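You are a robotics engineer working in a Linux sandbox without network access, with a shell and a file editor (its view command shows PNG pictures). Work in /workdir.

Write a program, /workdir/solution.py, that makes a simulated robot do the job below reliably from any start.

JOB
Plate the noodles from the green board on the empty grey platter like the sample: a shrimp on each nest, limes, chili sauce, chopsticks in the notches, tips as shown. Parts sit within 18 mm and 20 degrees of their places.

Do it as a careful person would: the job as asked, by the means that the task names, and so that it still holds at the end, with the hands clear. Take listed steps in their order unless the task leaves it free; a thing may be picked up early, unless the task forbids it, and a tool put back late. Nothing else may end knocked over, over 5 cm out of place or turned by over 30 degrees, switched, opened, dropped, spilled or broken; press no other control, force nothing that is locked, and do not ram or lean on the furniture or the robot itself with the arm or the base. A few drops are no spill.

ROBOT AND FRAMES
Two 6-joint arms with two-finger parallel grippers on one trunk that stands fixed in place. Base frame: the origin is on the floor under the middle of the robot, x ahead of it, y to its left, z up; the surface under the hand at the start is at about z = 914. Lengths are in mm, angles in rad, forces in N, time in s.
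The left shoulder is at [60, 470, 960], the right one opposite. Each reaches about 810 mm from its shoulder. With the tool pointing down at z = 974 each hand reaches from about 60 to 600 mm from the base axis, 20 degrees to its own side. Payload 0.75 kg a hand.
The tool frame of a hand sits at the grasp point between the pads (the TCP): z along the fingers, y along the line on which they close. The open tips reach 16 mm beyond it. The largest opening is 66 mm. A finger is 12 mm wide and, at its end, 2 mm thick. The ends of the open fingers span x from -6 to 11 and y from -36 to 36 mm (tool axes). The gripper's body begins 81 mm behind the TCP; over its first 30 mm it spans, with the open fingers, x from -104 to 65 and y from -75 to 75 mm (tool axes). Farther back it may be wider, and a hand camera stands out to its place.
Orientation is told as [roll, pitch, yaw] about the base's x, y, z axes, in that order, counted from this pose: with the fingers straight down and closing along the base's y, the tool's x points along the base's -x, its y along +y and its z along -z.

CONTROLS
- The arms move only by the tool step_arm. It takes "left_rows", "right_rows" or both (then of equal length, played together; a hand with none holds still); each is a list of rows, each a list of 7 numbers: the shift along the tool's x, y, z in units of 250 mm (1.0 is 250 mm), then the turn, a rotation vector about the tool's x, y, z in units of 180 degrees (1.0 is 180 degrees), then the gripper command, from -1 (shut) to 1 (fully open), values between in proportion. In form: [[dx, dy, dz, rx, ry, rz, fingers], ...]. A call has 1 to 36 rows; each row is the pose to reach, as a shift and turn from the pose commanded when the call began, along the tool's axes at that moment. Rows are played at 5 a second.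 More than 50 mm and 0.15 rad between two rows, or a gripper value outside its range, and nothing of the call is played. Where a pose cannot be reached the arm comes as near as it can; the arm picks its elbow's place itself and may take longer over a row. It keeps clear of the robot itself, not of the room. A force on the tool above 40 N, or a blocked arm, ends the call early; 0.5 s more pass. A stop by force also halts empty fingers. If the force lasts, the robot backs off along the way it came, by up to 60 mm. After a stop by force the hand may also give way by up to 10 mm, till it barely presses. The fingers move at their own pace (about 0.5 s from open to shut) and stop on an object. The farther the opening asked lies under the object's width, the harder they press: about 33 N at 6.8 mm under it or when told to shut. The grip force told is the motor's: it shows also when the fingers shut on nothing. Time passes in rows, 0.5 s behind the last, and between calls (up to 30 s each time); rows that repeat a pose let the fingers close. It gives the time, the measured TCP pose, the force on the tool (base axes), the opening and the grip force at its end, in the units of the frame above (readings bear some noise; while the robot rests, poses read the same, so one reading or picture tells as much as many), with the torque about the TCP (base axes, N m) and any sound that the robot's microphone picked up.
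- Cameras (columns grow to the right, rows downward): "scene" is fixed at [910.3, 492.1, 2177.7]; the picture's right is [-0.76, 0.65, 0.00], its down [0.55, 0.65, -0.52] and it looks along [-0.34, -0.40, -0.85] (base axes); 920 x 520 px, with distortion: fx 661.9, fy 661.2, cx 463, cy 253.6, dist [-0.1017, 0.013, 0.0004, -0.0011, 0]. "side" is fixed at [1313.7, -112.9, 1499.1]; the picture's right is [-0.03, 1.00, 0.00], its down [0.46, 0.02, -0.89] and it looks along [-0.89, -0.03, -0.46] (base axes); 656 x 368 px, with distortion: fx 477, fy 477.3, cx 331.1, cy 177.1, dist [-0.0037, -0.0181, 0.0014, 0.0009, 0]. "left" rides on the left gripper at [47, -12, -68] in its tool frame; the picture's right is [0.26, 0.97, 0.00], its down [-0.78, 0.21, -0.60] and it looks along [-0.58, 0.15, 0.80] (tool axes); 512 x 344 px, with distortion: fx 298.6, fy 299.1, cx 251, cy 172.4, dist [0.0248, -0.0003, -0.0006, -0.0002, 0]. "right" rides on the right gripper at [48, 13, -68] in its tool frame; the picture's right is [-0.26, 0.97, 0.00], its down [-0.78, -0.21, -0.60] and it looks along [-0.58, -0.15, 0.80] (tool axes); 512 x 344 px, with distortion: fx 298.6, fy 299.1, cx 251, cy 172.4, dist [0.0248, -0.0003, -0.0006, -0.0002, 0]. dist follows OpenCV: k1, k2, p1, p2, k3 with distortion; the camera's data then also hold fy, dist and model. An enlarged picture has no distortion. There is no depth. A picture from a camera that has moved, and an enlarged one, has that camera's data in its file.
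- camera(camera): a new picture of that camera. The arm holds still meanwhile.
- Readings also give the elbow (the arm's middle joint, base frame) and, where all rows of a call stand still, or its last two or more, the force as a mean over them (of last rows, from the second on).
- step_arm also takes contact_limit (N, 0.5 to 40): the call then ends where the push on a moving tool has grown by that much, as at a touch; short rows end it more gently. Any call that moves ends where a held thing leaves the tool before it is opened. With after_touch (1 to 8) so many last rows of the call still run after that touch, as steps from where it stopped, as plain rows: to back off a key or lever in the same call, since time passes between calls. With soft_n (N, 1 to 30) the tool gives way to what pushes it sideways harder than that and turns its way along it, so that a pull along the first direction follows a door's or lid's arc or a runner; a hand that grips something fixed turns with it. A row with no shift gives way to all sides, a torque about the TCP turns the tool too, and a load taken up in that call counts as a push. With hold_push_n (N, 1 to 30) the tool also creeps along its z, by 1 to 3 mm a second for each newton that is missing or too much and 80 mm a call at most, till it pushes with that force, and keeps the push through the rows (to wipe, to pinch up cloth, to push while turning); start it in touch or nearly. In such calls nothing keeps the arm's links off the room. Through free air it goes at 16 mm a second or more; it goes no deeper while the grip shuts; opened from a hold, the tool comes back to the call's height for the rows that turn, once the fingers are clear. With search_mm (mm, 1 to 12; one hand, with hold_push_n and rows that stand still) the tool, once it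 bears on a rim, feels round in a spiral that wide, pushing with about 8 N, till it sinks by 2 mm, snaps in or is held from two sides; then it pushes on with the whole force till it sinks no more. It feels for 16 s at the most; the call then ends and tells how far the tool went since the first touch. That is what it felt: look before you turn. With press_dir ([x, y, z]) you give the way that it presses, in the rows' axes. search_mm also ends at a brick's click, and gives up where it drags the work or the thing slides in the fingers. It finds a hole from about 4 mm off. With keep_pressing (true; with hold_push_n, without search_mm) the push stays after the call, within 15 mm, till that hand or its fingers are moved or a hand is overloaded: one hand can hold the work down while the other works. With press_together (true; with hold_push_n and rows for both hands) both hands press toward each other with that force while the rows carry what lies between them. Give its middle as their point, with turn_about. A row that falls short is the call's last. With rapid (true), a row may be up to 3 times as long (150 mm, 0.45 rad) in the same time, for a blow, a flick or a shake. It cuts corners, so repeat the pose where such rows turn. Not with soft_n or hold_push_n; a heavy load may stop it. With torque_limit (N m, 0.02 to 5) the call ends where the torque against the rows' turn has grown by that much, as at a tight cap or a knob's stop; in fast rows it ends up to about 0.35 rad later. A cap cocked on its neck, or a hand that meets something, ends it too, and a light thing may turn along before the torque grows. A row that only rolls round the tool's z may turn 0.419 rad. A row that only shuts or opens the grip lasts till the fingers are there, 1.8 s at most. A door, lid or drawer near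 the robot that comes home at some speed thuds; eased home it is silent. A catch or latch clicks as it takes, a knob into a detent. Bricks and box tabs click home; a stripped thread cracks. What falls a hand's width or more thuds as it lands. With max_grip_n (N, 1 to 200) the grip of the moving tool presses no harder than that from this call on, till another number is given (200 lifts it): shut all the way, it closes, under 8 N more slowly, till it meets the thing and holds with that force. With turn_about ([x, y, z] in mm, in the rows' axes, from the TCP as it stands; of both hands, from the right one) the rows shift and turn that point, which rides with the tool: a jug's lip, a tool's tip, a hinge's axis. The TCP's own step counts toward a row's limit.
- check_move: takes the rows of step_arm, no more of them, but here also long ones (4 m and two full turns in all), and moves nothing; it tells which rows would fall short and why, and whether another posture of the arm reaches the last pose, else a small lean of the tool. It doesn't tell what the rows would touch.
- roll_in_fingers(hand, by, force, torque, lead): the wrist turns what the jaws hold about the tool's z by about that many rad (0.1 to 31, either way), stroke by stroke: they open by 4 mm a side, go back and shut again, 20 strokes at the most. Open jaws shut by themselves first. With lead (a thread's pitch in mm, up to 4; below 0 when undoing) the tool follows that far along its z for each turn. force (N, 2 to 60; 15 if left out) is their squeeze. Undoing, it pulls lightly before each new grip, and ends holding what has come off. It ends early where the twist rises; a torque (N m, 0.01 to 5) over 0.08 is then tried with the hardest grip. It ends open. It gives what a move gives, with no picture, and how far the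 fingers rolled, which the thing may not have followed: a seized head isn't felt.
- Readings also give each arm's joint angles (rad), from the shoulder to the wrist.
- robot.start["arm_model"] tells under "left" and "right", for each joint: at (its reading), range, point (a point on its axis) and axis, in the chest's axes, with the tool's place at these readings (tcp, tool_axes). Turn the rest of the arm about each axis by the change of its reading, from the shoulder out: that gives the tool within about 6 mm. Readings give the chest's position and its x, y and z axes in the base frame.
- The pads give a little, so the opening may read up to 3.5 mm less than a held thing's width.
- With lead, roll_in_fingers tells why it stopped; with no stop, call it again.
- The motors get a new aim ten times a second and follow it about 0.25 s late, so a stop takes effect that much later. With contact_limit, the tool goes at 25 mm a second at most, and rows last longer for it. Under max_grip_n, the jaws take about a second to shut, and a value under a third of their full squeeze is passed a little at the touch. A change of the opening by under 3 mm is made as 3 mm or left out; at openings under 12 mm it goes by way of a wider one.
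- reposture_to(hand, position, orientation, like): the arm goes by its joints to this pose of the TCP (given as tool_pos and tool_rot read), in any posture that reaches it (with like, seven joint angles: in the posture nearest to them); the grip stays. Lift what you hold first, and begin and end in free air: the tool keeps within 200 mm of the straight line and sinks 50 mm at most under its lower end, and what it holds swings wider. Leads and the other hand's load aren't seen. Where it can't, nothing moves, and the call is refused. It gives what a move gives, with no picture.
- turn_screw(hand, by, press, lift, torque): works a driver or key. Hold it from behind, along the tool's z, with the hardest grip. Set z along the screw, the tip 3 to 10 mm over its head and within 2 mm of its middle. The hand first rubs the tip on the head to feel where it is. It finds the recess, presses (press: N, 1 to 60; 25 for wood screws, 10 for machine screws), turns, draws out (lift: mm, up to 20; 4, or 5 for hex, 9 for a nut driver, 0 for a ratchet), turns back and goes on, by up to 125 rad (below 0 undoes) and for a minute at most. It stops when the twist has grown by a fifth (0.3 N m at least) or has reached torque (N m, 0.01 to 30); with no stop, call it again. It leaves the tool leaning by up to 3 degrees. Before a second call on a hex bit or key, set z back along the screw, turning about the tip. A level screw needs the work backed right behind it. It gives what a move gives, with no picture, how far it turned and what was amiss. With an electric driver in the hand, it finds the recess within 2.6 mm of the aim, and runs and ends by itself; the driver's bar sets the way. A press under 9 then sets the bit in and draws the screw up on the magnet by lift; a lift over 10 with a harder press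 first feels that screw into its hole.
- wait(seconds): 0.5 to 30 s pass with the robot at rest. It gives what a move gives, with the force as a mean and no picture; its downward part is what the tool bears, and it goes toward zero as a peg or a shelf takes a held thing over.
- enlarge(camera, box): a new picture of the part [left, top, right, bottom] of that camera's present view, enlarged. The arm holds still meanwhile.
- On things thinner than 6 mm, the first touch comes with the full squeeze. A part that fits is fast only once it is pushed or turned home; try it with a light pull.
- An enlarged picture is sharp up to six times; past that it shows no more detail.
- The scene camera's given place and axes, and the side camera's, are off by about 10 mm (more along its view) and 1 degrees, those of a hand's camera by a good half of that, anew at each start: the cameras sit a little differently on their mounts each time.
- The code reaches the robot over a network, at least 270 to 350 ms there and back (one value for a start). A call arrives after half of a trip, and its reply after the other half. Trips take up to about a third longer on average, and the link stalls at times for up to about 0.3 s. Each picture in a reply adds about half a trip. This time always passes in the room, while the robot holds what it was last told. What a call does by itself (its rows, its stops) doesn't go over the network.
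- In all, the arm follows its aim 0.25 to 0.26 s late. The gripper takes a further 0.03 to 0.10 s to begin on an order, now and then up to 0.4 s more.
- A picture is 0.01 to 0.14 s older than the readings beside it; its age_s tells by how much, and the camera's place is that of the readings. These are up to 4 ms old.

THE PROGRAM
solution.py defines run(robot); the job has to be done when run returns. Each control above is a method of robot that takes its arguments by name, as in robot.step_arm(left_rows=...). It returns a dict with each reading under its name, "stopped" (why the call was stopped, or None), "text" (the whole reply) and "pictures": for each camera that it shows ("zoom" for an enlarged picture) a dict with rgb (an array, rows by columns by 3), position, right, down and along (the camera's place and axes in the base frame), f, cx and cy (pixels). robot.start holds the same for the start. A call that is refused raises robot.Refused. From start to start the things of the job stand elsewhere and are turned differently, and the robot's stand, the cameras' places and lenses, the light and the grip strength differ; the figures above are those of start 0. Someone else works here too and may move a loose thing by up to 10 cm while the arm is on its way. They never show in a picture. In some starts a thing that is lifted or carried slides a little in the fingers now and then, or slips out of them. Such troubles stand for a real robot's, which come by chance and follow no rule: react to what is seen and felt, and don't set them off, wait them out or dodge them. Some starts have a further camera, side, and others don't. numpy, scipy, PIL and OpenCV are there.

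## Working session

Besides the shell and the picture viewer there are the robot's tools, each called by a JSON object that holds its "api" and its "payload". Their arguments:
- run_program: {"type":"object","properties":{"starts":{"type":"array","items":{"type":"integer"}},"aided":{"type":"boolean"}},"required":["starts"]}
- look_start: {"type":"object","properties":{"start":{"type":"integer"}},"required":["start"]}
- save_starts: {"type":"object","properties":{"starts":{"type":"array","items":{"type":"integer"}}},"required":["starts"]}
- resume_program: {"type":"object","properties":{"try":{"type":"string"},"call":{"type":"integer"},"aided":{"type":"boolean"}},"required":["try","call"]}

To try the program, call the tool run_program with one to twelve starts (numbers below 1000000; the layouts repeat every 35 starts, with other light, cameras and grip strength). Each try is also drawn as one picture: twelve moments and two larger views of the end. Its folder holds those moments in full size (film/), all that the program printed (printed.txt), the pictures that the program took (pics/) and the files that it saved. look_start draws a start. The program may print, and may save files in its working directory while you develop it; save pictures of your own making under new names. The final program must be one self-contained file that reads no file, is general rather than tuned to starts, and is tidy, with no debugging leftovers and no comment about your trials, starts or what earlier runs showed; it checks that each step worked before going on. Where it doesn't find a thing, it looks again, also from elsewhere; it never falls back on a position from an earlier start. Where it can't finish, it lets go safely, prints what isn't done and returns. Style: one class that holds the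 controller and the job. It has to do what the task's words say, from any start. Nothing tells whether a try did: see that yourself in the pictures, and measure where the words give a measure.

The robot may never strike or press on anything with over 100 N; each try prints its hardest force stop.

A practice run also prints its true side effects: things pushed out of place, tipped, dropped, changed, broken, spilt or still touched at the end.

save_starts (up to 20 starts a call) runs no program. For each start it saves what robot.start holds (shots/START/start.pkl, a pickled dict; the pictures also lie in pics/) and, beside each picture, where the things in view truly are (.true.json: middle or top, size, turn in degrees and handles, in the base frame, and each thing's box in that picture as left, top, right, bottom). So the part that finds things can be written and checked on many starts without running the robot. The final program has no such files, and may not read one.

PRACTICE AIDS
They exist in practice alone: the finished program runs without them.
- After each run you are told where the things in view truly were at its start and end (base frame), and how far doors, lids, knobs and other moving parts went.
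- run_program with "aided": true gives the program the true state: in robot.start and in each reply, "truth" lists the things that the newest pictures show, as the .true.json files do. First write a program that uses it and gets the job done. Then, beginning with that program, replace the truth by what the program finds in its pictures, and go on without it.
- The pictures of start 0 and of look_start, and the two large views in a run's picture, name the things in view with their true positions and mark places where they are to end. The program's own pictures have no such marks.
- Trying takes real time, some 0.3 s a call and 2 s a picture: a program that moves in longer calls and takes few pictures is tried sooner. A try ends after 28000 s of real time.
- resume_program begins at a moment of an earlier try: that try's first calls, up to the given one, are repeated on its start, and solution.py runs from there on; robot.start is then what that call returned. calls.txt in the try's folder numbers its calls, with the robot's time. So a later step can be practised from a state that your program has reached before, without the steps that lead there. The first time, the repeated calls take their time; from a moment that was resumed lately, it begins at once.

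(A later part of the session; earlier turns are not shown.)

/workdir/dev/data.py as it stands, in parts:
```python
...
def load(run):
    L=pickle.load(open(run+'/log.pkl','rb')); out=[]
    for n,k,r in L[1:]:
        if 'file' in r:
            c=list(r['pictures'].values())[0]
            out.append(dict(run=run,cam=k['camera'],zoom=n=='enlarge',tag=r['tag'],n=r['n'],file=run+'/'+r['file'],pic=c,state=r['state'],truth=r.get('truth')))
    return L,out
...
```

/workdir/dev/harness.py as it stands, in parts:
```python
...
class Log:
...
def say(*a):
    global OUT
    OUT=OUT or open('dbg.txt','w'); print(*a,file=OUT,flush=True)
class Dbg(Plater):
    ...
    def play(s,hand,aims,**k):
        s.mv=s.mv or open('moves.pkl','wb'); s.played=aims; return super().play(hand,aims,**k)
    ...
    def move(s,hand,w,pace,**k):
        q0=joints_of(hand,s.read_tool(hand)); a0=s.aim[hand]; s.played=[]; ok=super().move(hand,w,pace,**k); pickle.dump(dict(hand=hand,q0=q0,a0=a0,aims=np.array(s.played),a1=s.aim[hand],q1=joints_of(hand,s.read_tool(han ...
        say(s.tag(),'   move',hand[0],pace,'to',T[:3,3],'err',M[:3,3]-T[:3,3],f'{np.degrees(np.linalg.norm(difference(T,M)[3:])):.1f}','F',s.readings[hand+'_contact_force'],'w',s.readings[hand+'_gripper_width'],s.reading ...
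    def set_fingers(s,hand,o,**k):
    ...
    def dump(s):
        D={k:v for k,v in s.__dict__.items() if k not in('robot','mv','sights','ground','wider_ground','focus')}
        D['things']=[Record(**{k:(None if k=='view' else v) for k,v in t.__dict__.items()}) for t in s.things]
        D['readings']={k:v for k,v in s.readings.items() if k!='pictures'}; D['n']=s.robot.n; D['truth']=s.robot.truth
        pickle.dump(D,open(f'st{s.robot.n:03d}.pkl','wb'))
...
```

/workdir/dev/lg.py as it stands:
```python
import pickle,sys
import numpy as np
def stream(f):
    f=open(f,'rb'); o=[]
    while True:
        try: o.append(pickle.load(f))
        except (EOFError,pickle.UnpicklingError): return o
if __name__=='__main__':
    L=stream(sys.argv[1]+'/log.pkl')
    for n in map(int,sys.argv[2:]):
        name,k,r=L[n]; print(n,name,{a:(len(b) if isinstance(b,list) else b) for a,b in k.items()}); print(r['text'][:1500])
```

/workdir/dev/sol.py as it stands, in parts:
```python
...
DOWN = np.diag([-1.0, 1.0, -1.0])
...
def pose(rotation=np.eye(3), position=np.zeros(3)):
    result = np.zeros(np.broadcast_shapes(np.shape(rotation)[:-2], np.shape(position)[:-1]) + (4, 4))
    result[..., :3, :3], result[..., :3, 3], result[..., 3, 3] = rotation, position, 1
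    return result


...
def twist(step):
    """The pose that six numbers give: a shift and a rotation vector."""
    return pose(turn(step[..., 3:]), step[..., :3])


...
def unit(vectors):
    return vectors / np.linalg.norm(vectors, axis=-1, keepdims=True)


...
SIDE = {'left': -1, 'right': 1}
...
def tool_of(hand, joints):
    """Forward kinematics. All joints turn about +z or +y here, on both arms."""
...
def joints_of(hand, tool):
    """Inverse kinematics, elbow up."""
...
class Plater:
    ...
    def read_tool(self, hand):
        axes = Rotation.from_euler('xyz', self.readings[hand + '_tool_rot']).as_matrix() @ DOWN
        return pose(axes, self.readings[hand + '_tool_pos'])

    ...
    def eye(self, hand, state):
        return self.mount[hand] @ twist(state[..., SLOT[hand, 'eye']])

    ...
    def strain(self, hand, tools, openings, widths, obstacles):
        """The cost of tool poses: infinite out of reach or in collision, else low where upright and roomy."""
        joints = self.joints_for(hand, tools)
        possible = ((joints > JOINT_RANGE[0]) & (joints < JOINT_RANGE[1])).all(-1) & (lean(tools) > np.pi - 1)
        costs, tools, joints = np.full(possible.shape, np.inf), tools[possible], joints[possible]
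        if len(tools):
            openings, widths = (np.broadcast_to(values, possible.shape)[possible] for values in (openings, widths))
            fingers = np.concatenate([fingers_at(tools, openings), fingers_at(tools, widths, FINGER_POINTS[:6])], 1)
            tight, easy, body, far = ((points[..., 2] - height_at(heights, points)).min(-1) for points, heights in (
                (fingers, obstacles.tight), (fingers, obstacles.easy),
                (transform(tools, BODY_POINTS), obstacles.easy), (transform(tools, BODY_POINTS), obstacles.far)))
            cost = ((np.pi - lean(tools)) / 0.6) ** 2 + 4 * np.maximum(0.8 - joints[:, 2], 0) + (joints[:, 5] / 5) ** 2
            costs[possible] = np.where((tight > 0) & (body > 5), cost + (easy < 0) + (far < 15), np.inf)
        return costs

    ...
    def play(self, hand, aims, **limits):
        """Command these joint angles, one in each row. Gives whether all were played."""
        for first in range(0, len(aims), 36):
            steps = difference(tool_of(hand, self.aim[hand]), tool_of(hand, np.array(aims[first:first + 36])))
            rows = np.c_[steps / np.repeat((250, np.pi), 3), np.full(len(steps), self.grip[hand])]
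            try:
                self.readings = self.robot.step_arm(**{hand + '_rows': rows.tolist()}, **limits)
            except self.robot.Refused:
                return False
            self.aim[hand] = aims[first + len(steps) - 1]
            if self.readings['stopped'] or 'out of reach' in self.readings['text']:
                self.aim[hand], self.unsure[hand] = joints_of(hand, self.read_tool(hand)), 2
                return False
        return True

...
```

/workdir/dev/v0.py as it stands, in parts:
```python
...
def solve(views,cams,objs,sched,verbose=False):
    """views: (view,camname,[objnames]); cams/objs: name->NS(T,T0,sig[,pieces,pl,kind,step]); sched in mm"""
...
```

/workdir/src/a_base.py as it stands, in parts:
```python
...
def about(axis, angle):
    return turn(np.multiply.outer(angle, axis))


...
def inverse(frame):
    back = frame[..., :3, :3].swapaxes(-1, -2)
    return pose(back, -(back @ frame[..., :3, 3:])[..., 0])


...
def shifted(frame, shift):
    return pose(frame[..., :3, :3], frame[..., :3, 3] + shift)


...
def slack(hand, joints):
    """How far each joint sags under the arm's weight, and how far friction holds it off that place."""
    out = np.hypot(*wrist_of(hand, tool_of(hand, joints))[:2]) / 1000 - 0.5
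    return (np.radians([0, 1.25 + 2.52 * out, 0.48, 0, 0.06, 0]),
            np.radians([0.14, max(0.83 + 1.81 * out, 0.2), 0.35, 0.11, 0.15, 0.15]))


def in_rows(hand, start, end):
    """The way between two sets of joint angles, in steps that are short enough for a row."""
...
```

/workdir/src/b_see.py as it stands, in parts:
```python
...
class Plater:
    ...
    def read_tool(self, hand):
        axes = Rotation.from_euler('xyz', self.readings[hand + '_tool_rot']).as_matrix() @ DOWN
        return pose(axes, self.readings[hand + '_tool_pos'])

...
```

View /workdir/runs/017_start7/film.png

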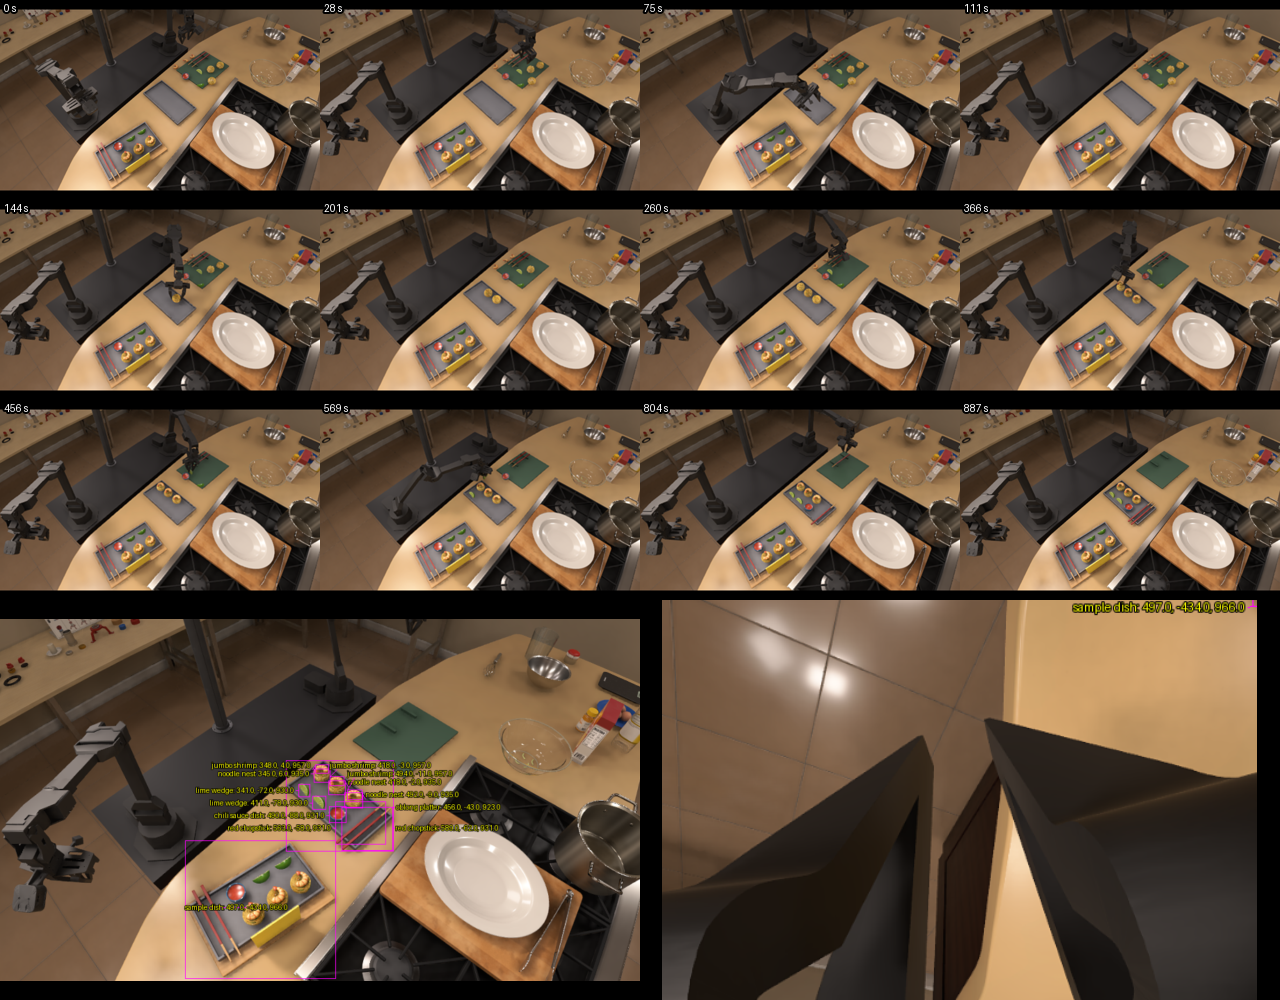

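```bash
cd /workdir/runs/017_start0; awk '/^\[253 /,/^\[290 /' dbg.txt | grep -v "upd \(ne\|sh\|st\|di\)\|see \|move r 42\|move r 10\|move r 8" | cut -c1-150 | head -48
```

```text
[253 605s] PLACES xxxxxx----- missing [] real 604s
[253 605s] MOVE lime right final cost 0.1 [298.3  -0.5 924.4] lean 0 -> [ 351.7 -182.4  930.4] err [-0.2 -0.1  0.4] yaw 2 tilt 0/0
[253 605s]   grip w21.5 tilt 6 at [301.    2.3 933.2]
[254 618s]    move r 36 to [300.8   7.3 980.9] err [-4.7  1.1  2.7] 0.6 F [-1.5, -3.4, 0.1] w 34.2 0.0   
        upd lime [298.9  -0.5 924.4] by 0.5/2 m0.78 e0.85 err [ 0.5 -0.1  0.4] yaw -0 tilt 0/0
[255 618s]   grip w21.5 tilt 6 at [301.7   2.2 933.2]
[257 622s]    move r 6 to [301.7   2.2 935.2] err [0.6 1.  4.9] 0.4 F [4.1, 8.3, 1.8] w 34.2 0.0   
[258 624s]    move r 6 to [301.7   2.2 935.2] err [ 0.4  0.6 -0. ] 0.3 F [1.5, 2.0, 1.2] w 34.2 0.1   
[259 625s]    move r 3 to [301.7   2.2 930.7] err [ 0.  -0.1  1.1] 0.2 F [2.1, 2.9, 8.9] w 33.9 0.0   
[260 627s]    fingers 0 -> 21.2 5.9 
[261 629s]    move r 3 to [301.1   2.4 939.8] err [-0.5  0.4 11.7] 0.8 F [-2.0, -4.8, -1.1] w 0.0 25.6 stopped in row 4 (right hand): the held thing l
[262 630s]    fingers 0 -> 0.0 25.6 
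[263 632s]    fingers 33.5 -> 33.9 0.1 
[264 634s] PICK FAILED
[267 641s] PLACES xxxxxx----- missing [] real 636s
[267 641s] MOVE lime right final cost 0.4 [297.7   1.1 924.4] lean 0 -> [ 351.5 -182.4  930.4] err [-0.7 -0.5  0.4] yaw 2 tilt 0/0
[267 641s]   grip w21.5 tilt 6 at [294.7   3.6 933.2]
[269 660s]    move r 36 to [294.4   8.6 980.9] err [-4.1  3.4  4.9] 0.5 F [-3.9, -8.4, -2.8] w 33.9 0.0   
[270 662s]    move r 36 to [294.4   8.6 980.9] err [0.5 2.  6.9] 0.8 F [5.1, 10.7, 2.8] w 33.9 0.1   
[271 664s]    move r 36 to [294.4   8.6 980.9] err [0.6 1.5 7.4] 0.9 F [4.4, 10.3, 2.2] w 33.9 0.0   
[271 664s] PICK FAILED
[275 678s] PLACES xxxxxx----- missing [] real 665s
[275 678s] MOVE lime right final cost 0.8 [297.3   1.  924.4] lean 0 -> [ 351.5 -182.5  930.4] err [-1.  -0.5  0.4] yaw 4 tilt 0/0
[275 678s]   grip w21.5 tilt 17 at [295.4   3.5 934.7]
[276 690s]    move r 36 to [281.8   7.2 980.6] err [-2.2  0.   5.8] 1.0 F [-0.6, -1.7, 0.6] w 33.9 0.1   
        upd lime [298.2   1.1 924.4] by 0.9/4 m0.81 e0.90 err [ 0.3 -0.4  0.4] yaw -0 tilt 0/0
[277 690s]   grip w21.5 tilt 17 at [296.5   3.7 934.7]
[279 695s]    move r 6 to [296.5   3.7 936.7] err [0.3 1.2 5. ] 0.6 F [0.9, 1.0, 1.2] w 33.9 0.0   
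[280 696s]    move r 6 to [296.5   3.7 936.7] err [0.6 0.9 2.4] 0.4 F [0.1, -1.1, 1.2] w 33.9 0.1   
[281 697s]    move r 6 to [296.5   3.7 936.7] err [-0.1  1.2  1.7] 0.3 F [0.6, 1.2, 2.2] w 33.9 0.1   
[282 698s]    move r 3 to [296.5   3.7 932.2] err [0.9 0.2 1.1] 0.3 F [0.3, 1.3, 3.6] w 33.9 0.1   
[283 700s]    fingers 0 -> 20.3 4.4 
[284 702s]    move r 3 to [297.5   3.9 942.1] err [ 0.7  0.7 11.3] 1.0 F [-0.8, -1.5, -0.3] w 0.0 2.0 stopped in row 3 (right hand): the held thing le
[285 704s]    fingers 0 -> 0.0 1.5 
[286 705s]    fingers 33.5 -> 33.9 0.0 
[287 707s] PICK FAILED
```

```bash
cd /workdir/dev; cat > j4.py <<'E'
from sol import *
from lg import stream
from scipy.optimize import least_squares
import sys
np.set_printoptions(linewidth=220,suppress=True,precision=2)
def read(r,h): return pose(Rotation.from_euler('xyz',r[h+'_tool_rot']).as_matrix()@DOWN,r[h+'_tool_pos'])
def chain(run,h):
    L=stream(f'/workdir/runs/{run}/log.pkl'); T0=read(L[0][2],h); C=np.eye(4); out=[]
    for n,(name,k,r) in enumerate(L):
        if name=='step_arm' and h+'_rows' in k:
            if r['stopped'] or 'out of reach' in r['text']: break
            rows=np.array(k[h+'_rows']); P=C@twist(rows[:,:6]*np.repeat((250,np.pi),3)); C=P[-1]
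            out.append(Record(n=n,P=P,q=joints_of(h,read(r,h)),F=np.r_[r[h+'_contact_force'],r[h+'_ft_torque']],z=r[h+'_tool_pos'][2],w=r[h+'_finger_force']))
    return T0,out
def lever(h,q):
    """gravity levers: about shoulder (elbow,wrist,tool dir), and tool dir parts for wrist joints"""
    e=.06*np.cos(q[...,1])+.3*np.sin(q[...,1]); f=.3*np.sin(q[...,1]+q[...,2]); T=tool_of(h,q); rad=np.stack([np.cos(q[...,0]),np.sin(q[...,0]),0*q[...,0]],-1)
    t=(T[...,:3,2]*rad).sum(-1)
    fore=np.sin(q[...,1]+q[...,2])[...,None]*rad+np.cos(q[...,1]+q[...,2])[...,None]*Z
    r5=np.cross(T[...,:3,2],-Z); a5=(r5*fore).sum(-1); ax6=unit(np.cross(fore,T[...,:3,2])); a6=(r5*ax6).sum(-1)
    return e,f,t,a5,a6
if __name__=='__main__':
  for run in sys.argv[1:]:
    for h in SIDE:
        T0,D=chain(run,h)
        def resid(x,full=False):
            E=T0@twist(x[:6]*(1,1,1,.01,.01,.01)); p=x[6:]; R=[]; qp=joints_of(h,T0); S=[]
            for d in D:
                A=joints_of(h,E@d.P); e,f,t,a5,a6=lever(h,A); o=1+0*e
                g2=e+p[0]*f+p[1]*t; g4=f+p[2]*t
                sag=np.radians(np.stack([0*o,p[3]+p[4]*g2,p[5]+p[6]*g4,p[7]*a5,p[8]*a6+p[17],0*o],-1)); band=np.radians(np.stack([p[9]*o,p[10]+p[11]*abs(g2),p[12]+p[13]*abs(g4),p[14]*o,p[15]*o,p[16]*o],-1))
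                q=qp
                for a,s_,b in zip(A,sag,band): q=np.minimum(np.maximum(q,a+s_-b),a+s_+b)
                qp=d.q; R.append(np.degrees(d.q-q)); S.append(tool_of(h,d.q)[:3,3]-tool_of(h,q)[:3,3])
            return (np.array(R),np.array(S)) if full else np.array(R).ravel()
        x0=np.r_[np.zeros(6),.6,.1,.3,0,3,0,1.5,0,0,.14,.1,2,.1,1,.11,.15,.15,0]
        r=least_squares(resid,x0,loss='soft_l1',f_scale=.05,max_nfev=12); R,S=resid(r.x,True)
        print(run,h,len(D),'E',r.x[:6],'\n   shape',r.x[6:9],'sag',r.x[9:15],r.x[23],'band',r.x[15:23],'\n   res',1.48*np.median(abs(R),0),'mm',1.48*np.median(abs(S),0),'p95',np.percentile(abs(S),95,axis=0),flush=True)
E
time python j4.py 017_start4 017_start7 017_start0
```

```text
017_start4 left 127 E [ 0.08  0.01 -2.61 -0.85 -0.82  0.13] 
   shape [ 0.45  0.12 -0.22] sag [ 0.29  2.46 -0.52  3.24 -0.06  0.99] 0.05197838844048772 band [0.18 0.09 2.3  0.38 0.15 0.1  0.2  0.15] 
   res [0.09 0.18 0.27 0.09 0.24 0.14] mm [0.92 0.81 1.26] p95 [1.78 2.07 2.49]
017_start4 right 183 E [ 0.72 -1.33 -7.66 -1.61 -0.94 -0.04] 
   shape [ 0.08 -0.02  0.04] sag [ 0.62  2.72  1.23 -2.29  0.46  0.48] -0.13360887583006867 band [ 0.1   0.52  1.75 -0.83  4.12  0.08  0.16  0.13] 
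   res [0.1  0.16 0.3  0.09 0.26 0.15] mm [0.89 0.91 1.15] p95 [2.49 1.68 3.01]
017_start7 left 177 E [ 0.35 -0.42 -3.86  0.65 -1.12  0.11] 
   shape [ 0.77 -0.01  0.4 ] sag [-0.04  2.83  0.2   0.72  0.52 -0.09] 0.022575746848306884 band [0.13 0.02 1.94 0.41 0.14 0.09 0.25 0.16] 
   res [0.09 0.11 0.18 0.09 0.17 0.15] mm [0.53 0.46 0.63] p95 [1.35 1.4  2.77]
017_start7 right 72 E [ 0.29  0.26 -2.57 -0.07 -1.21 -0.18] 
   shape [ 0.12 -0.03  0.23] sag [ 0.5   3.13 -0.3   1.92  0.61 -0.05] 0.21420652322325995 band [ 0.14  0.39  1.86  0.8  -1.25  0.1   0.17  0.14] 
   res [0.1  0.12 0.25 0.1  0.2  0.16] mm [0.61 0.71 0.86] p95 [1.59 1.74 2.66]
017_start0 left 112 E [ 0.95  1.39 -5.91  1.72 -0.95  0.11] 
   shape [ 1.38  0.06 -0.05] sag [-0.77  3.19  0.02  1.28  0.44  0.16] 0.1149123801135511 band [ 0.16 -0.3   2.01  0.26  0.66  0.08  0.27  0.18] 
   res [0.07 0.14 0.25 0.13 0.22 0.17] mm [0.68 0.65 1.11] p95 [1.47 1.49 3.05]
017_start0 right 77 E [ 0.56 -0.55 -6.05 -1.61 -0.94  0.12] 
   shape [ 0.26  0.16 -0.34] sag [-0.06  3.66  0.2   1.79  0.56  0.72] -0.08188269794645478 band [0.11 0.6  1.06 0.43 0.2  0.12 0.21 0.14] 
   res [0.06 0.17 0.33 0.09 0.31 0.16] mm [0.52 0.56 1.26] p95 [1.43 1.71 3.45]
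real	2m26.304s
user	2m25.627s
sys	0m0.735s
```

```bash
cd /workdir; cat > dev/x3.py <<'E'
from harness import *
np.set_printoptions(precision=2)
def run(robot):
    s=Dbg(Log(robot)); h='left'
    def rep(T):
        t0=s.readings['t']
        s.readings=s.robot.reposture_to(hand=h,position=T[:3,3].tolist(),orientation=Rotation.from_matrix(T[:3,:3]@DOWN).as_euler('xyz').tolist()); s.aim[h]=joints_of(h,T)
        say('repost',s.readings['t']-t0,np.degrees(joints_of(h,s.read_tool(h))-s.aim[h]),s.readings['stopped'],[k for k in s.readings if 'left_' not in k and 'right_' not in k and 'chest' not in k])
    def go(q):
        s.play(h,in_rows(h,s.aim[h],q)); say('  go',np.degrees(joints_of(h,s.read_tool(h))-s.aim[h]),'model',np.degrees(slack(h,q)[0]),np.degrees(slack(h,q)[1]))
    P=pose(about(Z,.9)@DOWN,(250,700,1140)); Q=pose(DOWN,(520,350,1020)); q=joints_of(h,Q)
    for T in(P,P,shifted(P,(30,0,-20))):
        rep(T); go(s.aim[h]); go(q+.08); go(q); go(q-.08); go(q)
E
cat > solution.py <<'E'
import sys; sys.path.insert(0,'/workdir/dev')
from x3 import run
E
```

```text
(no output)
```

{"api": "run_program", "payload": {"starts": [0], "aided": true}}

```text
start 0: the program ran to its end; ended at 31 s after 18 calls; force stops 0; side effects: none; picture: runs/018_start0/film.png
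truly, at the start (base frame, mm): oblong platter middle [468.0, -164.0, 923.0], turned -11.0 degrees; noodle nest middle [518.0, 300.0, 939.0], turned -86.0 degrees; noodle nest middle [525.0, 213.0, 939.0], turned -86.0 degrees; noodle nest middle [486.0, 90.0, 939.0], turned -163.0 degrees; jumbo shrimp middle [396.0, 380.0, 921.0], turned 164.0 degrees; jumbo shrimp middle [303.0, 92.0, 921.0], turned -119.0 degrees; jumbo shrimp middle [440.0, 256.0, 931.0], turned 55.0 degrees; lime wedge middle [562.0, 35.0, 934.0], turned -87.0 degrees; lime wedge middle [497.0, 376.0, 930.0], turned -40.0 degrees; chili sauce dish middle [406.0, 20.0, 935.0], turned 81.0 degrees; red chopstick middle [391.0, 220.0, 942.0], turned -176.0 degrees; red chopstick middle [355.0, 218.0, 942.0], turned -176.0 degrees; garnish board middle [449.0, 190.0, 926.0], turned -86.0 degrees
truly, at the end (base frame, mm): oblong platter middle [468.0, -164.0, 923.0], turned -11.0 degrees; noodle nest middle [518.0, 300.0, 939.0], turned -86.0 degrees; noodle nest middle [525.0, 213.0, 939.0], turned -86.0 degrees; noodle nest middle [486.0, 90.0, 939.0], turned -163.0 degrees; jumbo shrimp middle [396.0, 380.0, 921.0], turned 164.0 degrees; jumbo shrimp middle [303.0, 92.0, 921.0], turned -119.0 degrees; jumbo shrimp middle [440.0, 256.0, 931.0], turned 55.0 degrees; lime wedge middle [562.0, 35.0, 934.0], turned -87.0 degrees; lime wedge middle [498.0, 376.0, 930.0], turned -37.0 degrees; chili sauce dish middle [406.0, 20.0, 935.0], turned 81.0 degrees; red chopstick middle [391.0, 220.0, 942.0], turned -176.0 degrees; red chopstick middle [355.0, 218.0, 942.0], turned -176.0 degrees; garnish board middle [449.0, 190.0, 926.0], turned -86.0 degrees; vegetable mixing bowl middle [868.0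, 400.0, 966.0], turned -90.0 degrees; burner cap middle [870.0, 98.0, 929.0], turned -90.0 degrees
```

```bash
cd /workdir; d=$(ls -d runs/* | tail -1); echo $d; cut -c1-170 $d/dbg.txt
```

```text
runs/018_start0
repost 3.4 [-0.23  1.28 -0.28  0.09  0.2  -0.27] None ['stopped', 'text', 't', 'truth', 'pictures']
  go [-0.23  1.25 -0.23  0.09  0.18 -0.27] model [0.   0.74 0.48 0.   0.06 0.  ] [0.14 0.46 0.35 0.11 0.15 0.15]
  go [-0.15  0.29  0.75 -0.18  0.44  0.16] model [0.   1.23 0.48 0.   0.06 0.  ] [0.14 0.82 0.35 0.11 0.15 0.15]
  go [-0.    2.08  0.5   0.08  0.75  0.14] model [0.   1.19 0.48 0.   0.06 0.  ] [0.14 0.79 0.35 0.11 0.15 0.15]
  go [ 0.27  2.5  -0.02  0.08  0.64  0.38] model [0.   1.12 0.48 0.   0.06 0.  ] [0.14 0.74 0.35 0.11 0.15 0.15]
  go [ 0.03  0.22 -0.14 -0.25 -0.27 -0.09] model [0.   1.19 0.48 0.   0.06 0.  ] [0.14 0.79 0.35 0.11 0.15 0.15]
repost 2.3000000000000007 [-0.25  1.    0.13  0.1  -0.44  0.06] None ['stopped', 'text', 't', 'truth', 'pictures']
  go [-0.26  1.02  0.17  0.1  -0.38  0.05] model [0.   0.74 0.48 0.   0.06 0.  ] [0.14 0.46 0.35 0.11 0.15 0.15]
  go [ 0.16  0.33  0.7  -0.24  0.31  0.26] model [0.   1.23 0.48 0.   0.06 0.  ] [0.14 0.82 0.35 0.11 0.15 0.15]
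  go [0.05 2.22 0.31 0.17 0.54 0.36] model [0.   1.19 0.48 0.   0.06 0.  ] [0.14 0.79 0.35 0.11 0.15 0.15]
  go [0.11 2.14 0.66 0.07 0.59 0.21] model [0.   1.12 0.48 0.   0.06 0.  ] [0.14 0.74 0.35 0.11 0.15 0.15]
  go [ 0.05  0.18  0.12 -0.39 -0.4  -0.19] model [0.   1.19 0.48 0.   0.06 0.  ] [0.14 0.79 0.35 0.11 0.15 0.15]
repost 2.099999999999998 [-0.24  1.14  0.04  0.14 -0.25 -0.04] None ['stopped', 'text', 't', 'truth', 'pictures']
  go [-0.25  1.09  0.13  0.14 -0.29 -0.06] model [0.   0.79 0.48 0.   0.06 0.  ] [0.14 0.5  0.35 0.11 0.15 0.15]
  go [-0.14  0.35  1.18 -0.24 -0.19  0.22] model [0.   1.23 0.48 0.   0.06 0.  ] [0.14 0.82 0.35 0.11 0.15 0.15]
  go [-0.    1.84  1.18  0.15  0.09  0.25] model [0.   1.19 0.48 0.   0.06 0.  ] [0.14 0.79 0.35 0.11 0.15 0.15]
  go [-0.14  1.72  1.32  0.33  0.23 -0.  ] model [0.   1.12 0.48 0.   0.06 0.  ] [0.14 0.74 0.35 0.11 0.15 0.15]
  go [-0.26  0.13  0.61 -0.17 -0.79 -0.44] model [0.   1.19 0.48 0.   0.06 0.  ] [0.14 0.79 0.35 0.11 0.15 0.15]
```

```bash
cd /workdir/dev; cat > j5.py <<'E'
from j4 import *
import pickle,os
def data():
    if os.path.exists('j5.pkl'): return pickle.load(open('j5.pkl','rb'))
    o=[]
    for run in('017_start4','017_start7','017_start0','017_start12','016_start7'[:0]):
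        if not run: continue
        M={m['n']:m for m in stream(f'/workdir/runs/{run}/moves.pkl')}
        for h in SIDE:
            T0,D=chain(run,h)
            for d in D: d.pace=M[d.n]['pace'] if d.n in M else 0
            o.append((h,T0,D))
    pickle.dump(o,open('j5.pkl','wb')); return o
DATA=data()
def sim(p,show=False):
    out=[]
    for h,T0,D in DATA:
        E=T0.copy(); qp=joints_of(h,T0); b=np.zeros(6); c=np.zeros(6)
        P=np.diag(np.r_[[5]*3,[.012]*3,np.radians(p['b']),np.radians(p['c'])]**2); ctr=T0[:3,3]; qa=qp
        for i,d in enumerate(D):
            A=joints_of(h,E@d.P); q=qp; sg=np.zeros(6)
            for a in A:
                s_,bd=slack(h,a); n=np.clip(q,a+s_+b-bd-c,a+s_+b+bd+c); sg=np.where(abs(n-q)>1e-4,np.sign(n-q),sg); q=n
            qp=d.q
            if d.pace==0: continue
            k=np.exp(-np.linalg.norm(tool_of(h,A[-1])[:3,3]-tool_of(h,qa)[:3,3])/p['L']); qa=A[-1]
            b*=k; Fm=np.r_[np.ones(6),[k]*6,np.ones(6)]; P=P*np.outer(Fm,Fm); P[6:12,6:12]+=np.diag(np.radians(p['b'])**2)*(1-k*k)
            P[:6,:6]+=np.diag(np.r_[[p['qv']]*3,[p['qw']]*3]**2)
            e=d.q-q; mm=tool_of(h,d.q)[:3,3]-tool_of(h,q)[:3,3]
            if d.pace!=3 and i>4: out.append(np.r_[mm,d.pace,np.degrees(e)])
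            if d.pace==3: continue
            C=pose(position=ctr); T=E@d.P[-1]
            H=np.c_[(joints_of(h,C@twist(1e-4*np.diag([100]*3+[1]*3))@inverse(C)@T)-A[-1]).T/(1e-4*np.r_[[100]*3,[1]*3]),np.eye(6),-np.diag(sg)]
            R=np.diag(np.radians(p['r'])**2*np.where(sg==0,25,1)); S=H@P@H.T+R; m=e@np.linalg.solve(S,e); S=S+R*max(m/12-1,0)
            K=P@H.T@np.linalg.inv(S); x=K@e; P=P-K@H@P; E=C@twist(x[:6])@inverse(C)@E; b+=x[6:12]; c+=x[12:]
        if show: print(h,len(D),'c',np.degrees(c))
    out=np.array(out); n=np.linalg.norm(out[:,:3],axis=1)
    if show:
        for pc in(42,36,24,10,8,6): o=out[out[:,3]==pc]; print(pc,len(o),'mean',o[:,:3].mean(0),'rms',np.sqrt((o[:,:3]**2).mean(0)),'p95',np.percentile(np.linalg.norm(o[:,:3],axis=1),95).round(1),'deg',o[:,4:].std(0))
    return np.sqrt((n[out[:,3]<40]**2).mean())
p0=dict(b=[.05,.15,.15,.05,.1,.05],c=[.03,.15,.1,.03,.05,.03],r=[.08,.13,.22,.09,.2,.14],L=300,qv=.05,qw=1e-4)
if __name__=='__main__':
    print(sim(p0,True))
    for k,v in(('b',[1e-3]*6),('b',[.1,.3,.3,.1,.2,.1]),('c',[1e-3]*6),('L',100),('L',1000),('qv',.3),('qv',.7),('qw',6e-4)): print(k,v,round(sim({**p0,k:v}),3),flush=True)
    print(round(sim({**p0,'b':[1e-3]*6,'c':[1e-3]*6,'qv':.5}),3))
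    M=[m for r in('017_start4','017_start7','017_start0','017_start12') for m in re.findall(r'move . (?:36|24|10|8|6) to \[.*?\] err \[(.*?)\]',open(f'/workdir/runs/{r}/dbg.txt').read())] if (re:=__import__('re')) else 0
    n=np.array([np.linalg.norm(np.array(m.split(),float)) for m in M]); n=n[n<15]; print('online',np.sqrt((n**2).mean()),np.percentile(n,95))
E
time python j5.py
```

```text
left 127 c [ 0.    0.01  0.15 -0.01  0.06 -0.01]
right 183 c [-0.05  0.04 -0.   -0.03  0.01 -0.03]
left 177 c [-0.04 -0.01  0.07 -0.    0.06  0.  ]
right 72 c [ 0.01  0.   -0.02  0.02  0.02 -0.01]
left 112 c [-0.01 -0.01  0.08 -0.02  0.08  0.01]
right 77 c [-0.03 -0.02  0.11  0.01  0.06 -0.  ]
left 84 c [0.01 0.05 0.06 0.03 0.08 0.01]
right 36 c [ 0.01  0.1   0.22 -0.04  0.04  0.03]
42 93 mean [-0.04 -0.35  0.68] rms [1.07 1.19 1.32] p95 3.8 deg [0.19 0.32 0.58 0.17 0.34 0.24]
36 62 mean [-0.4  -0.43  0.36] rms [1.79 2.04 1.85] p95 6.4 deg [0.23 0.49 0.81 0.17 0.48 0.16]
24 59 mean [ 0.17 -0.41  0.05] rms [1.62 1.08 1.64] p95 4.1 deg [0.14 0.34 0.68 0.12 0.41 0.19]
10 52 mean [ 0.04 -0.15  0.26] rms [0.81 0.69 1.37] p95 3.2 deg [0.11 0.24 0.48 0.13 0.34 0.15]
8 56 mean [0.29 0.12 0.76] rms [0.88 0.94 2.03] p95 4.0 deg [0.11 0.24 0.47 0.18 0.36 0.16]
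6 203 mean [0.43 0.18 0.52] rms [0.91 0.82 1.58] p95 3.4 deg [0.12 0.18 0.4  0.16 0.31 0.19]
2.3271991505633447
b [0.001, 0.001, 0.001, 0.001, 0.001, 0.001] 2.36
b [0.1, 0.3, 0.3, 0.1, 0.2, 0.1] 2.515
c [0.001, 0.001, 0.001, 0.001, 0.001, 0.001] 2.415
L 100 2.329
L 1000 2.298
qv 0.3 2.316
qv 0.7 2.353
qw 0.0006 2.331
2.425
online 3.367357256144787 6.799410491110196
real	0m28.344s
user	0m25.703s
sys	0m0.887s
```

```bash
cd /workdir && wc -l src/* && ls dev runs | head -100
```

```text
  482 src/a_base.py
   83 src/a_grip.py
  346 src/b_see.py
  153 src/c_plan.py
  111 src/d_move.py
  208 src/e_job.py
 1383 total
dev:
__pycache__
a.png
b.png
b1.pkl
b1.py
b2.py
c.png
c1.pkl
c1.py
c2.pkl
c2.py
c3.py
c4.py
d.png
data.py
f1.pkl
f1.py
f2.py
feat.py
harness.py
j1.py
j2.py
j3.py
j4.py
j5.pkl
j5.py
k1.py
k2.py
kin.py
lg.py
m1.pkl
m1.py
m2.py
m3.py
m4.pkl
m4.py
m5.py
m6.pkl
m6.py
m7.py
m8.py
m8_0.pkl
m8_0.png
m8_12.pkl
m8_12.png
m8_20.pkl
m8_20.png
m8_28.pkl
m8_28.png
m8_3.pkl
m8_3.png
m8_31.pkl
m8_31.png
m8_7.pkl
m8_7.png
m8_9.pkl
m8_9.png
m9.py
mk.sh
mont.py
o0.txt
o1.txt
prof
rec.py
s1.py
s2.py
s3.py
s4.py
s5.py
s6.py
s6_0.png
s6_31.png
s6_7.png
s7.py
sc0.png
sc12.png
sc18.png
sc24.png
sc30.png
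sc6.png
shapes0.py
sol.py
sum.py
t1.py
t1_0.png
t1_12.png
t1_20.png
t1_28.png
t1_3.png
t1_31.png
t1_7.png
t1_9.png
t2.py
t3.py
v0.py
viz.py
x0.py
x1.py
x2.py
```

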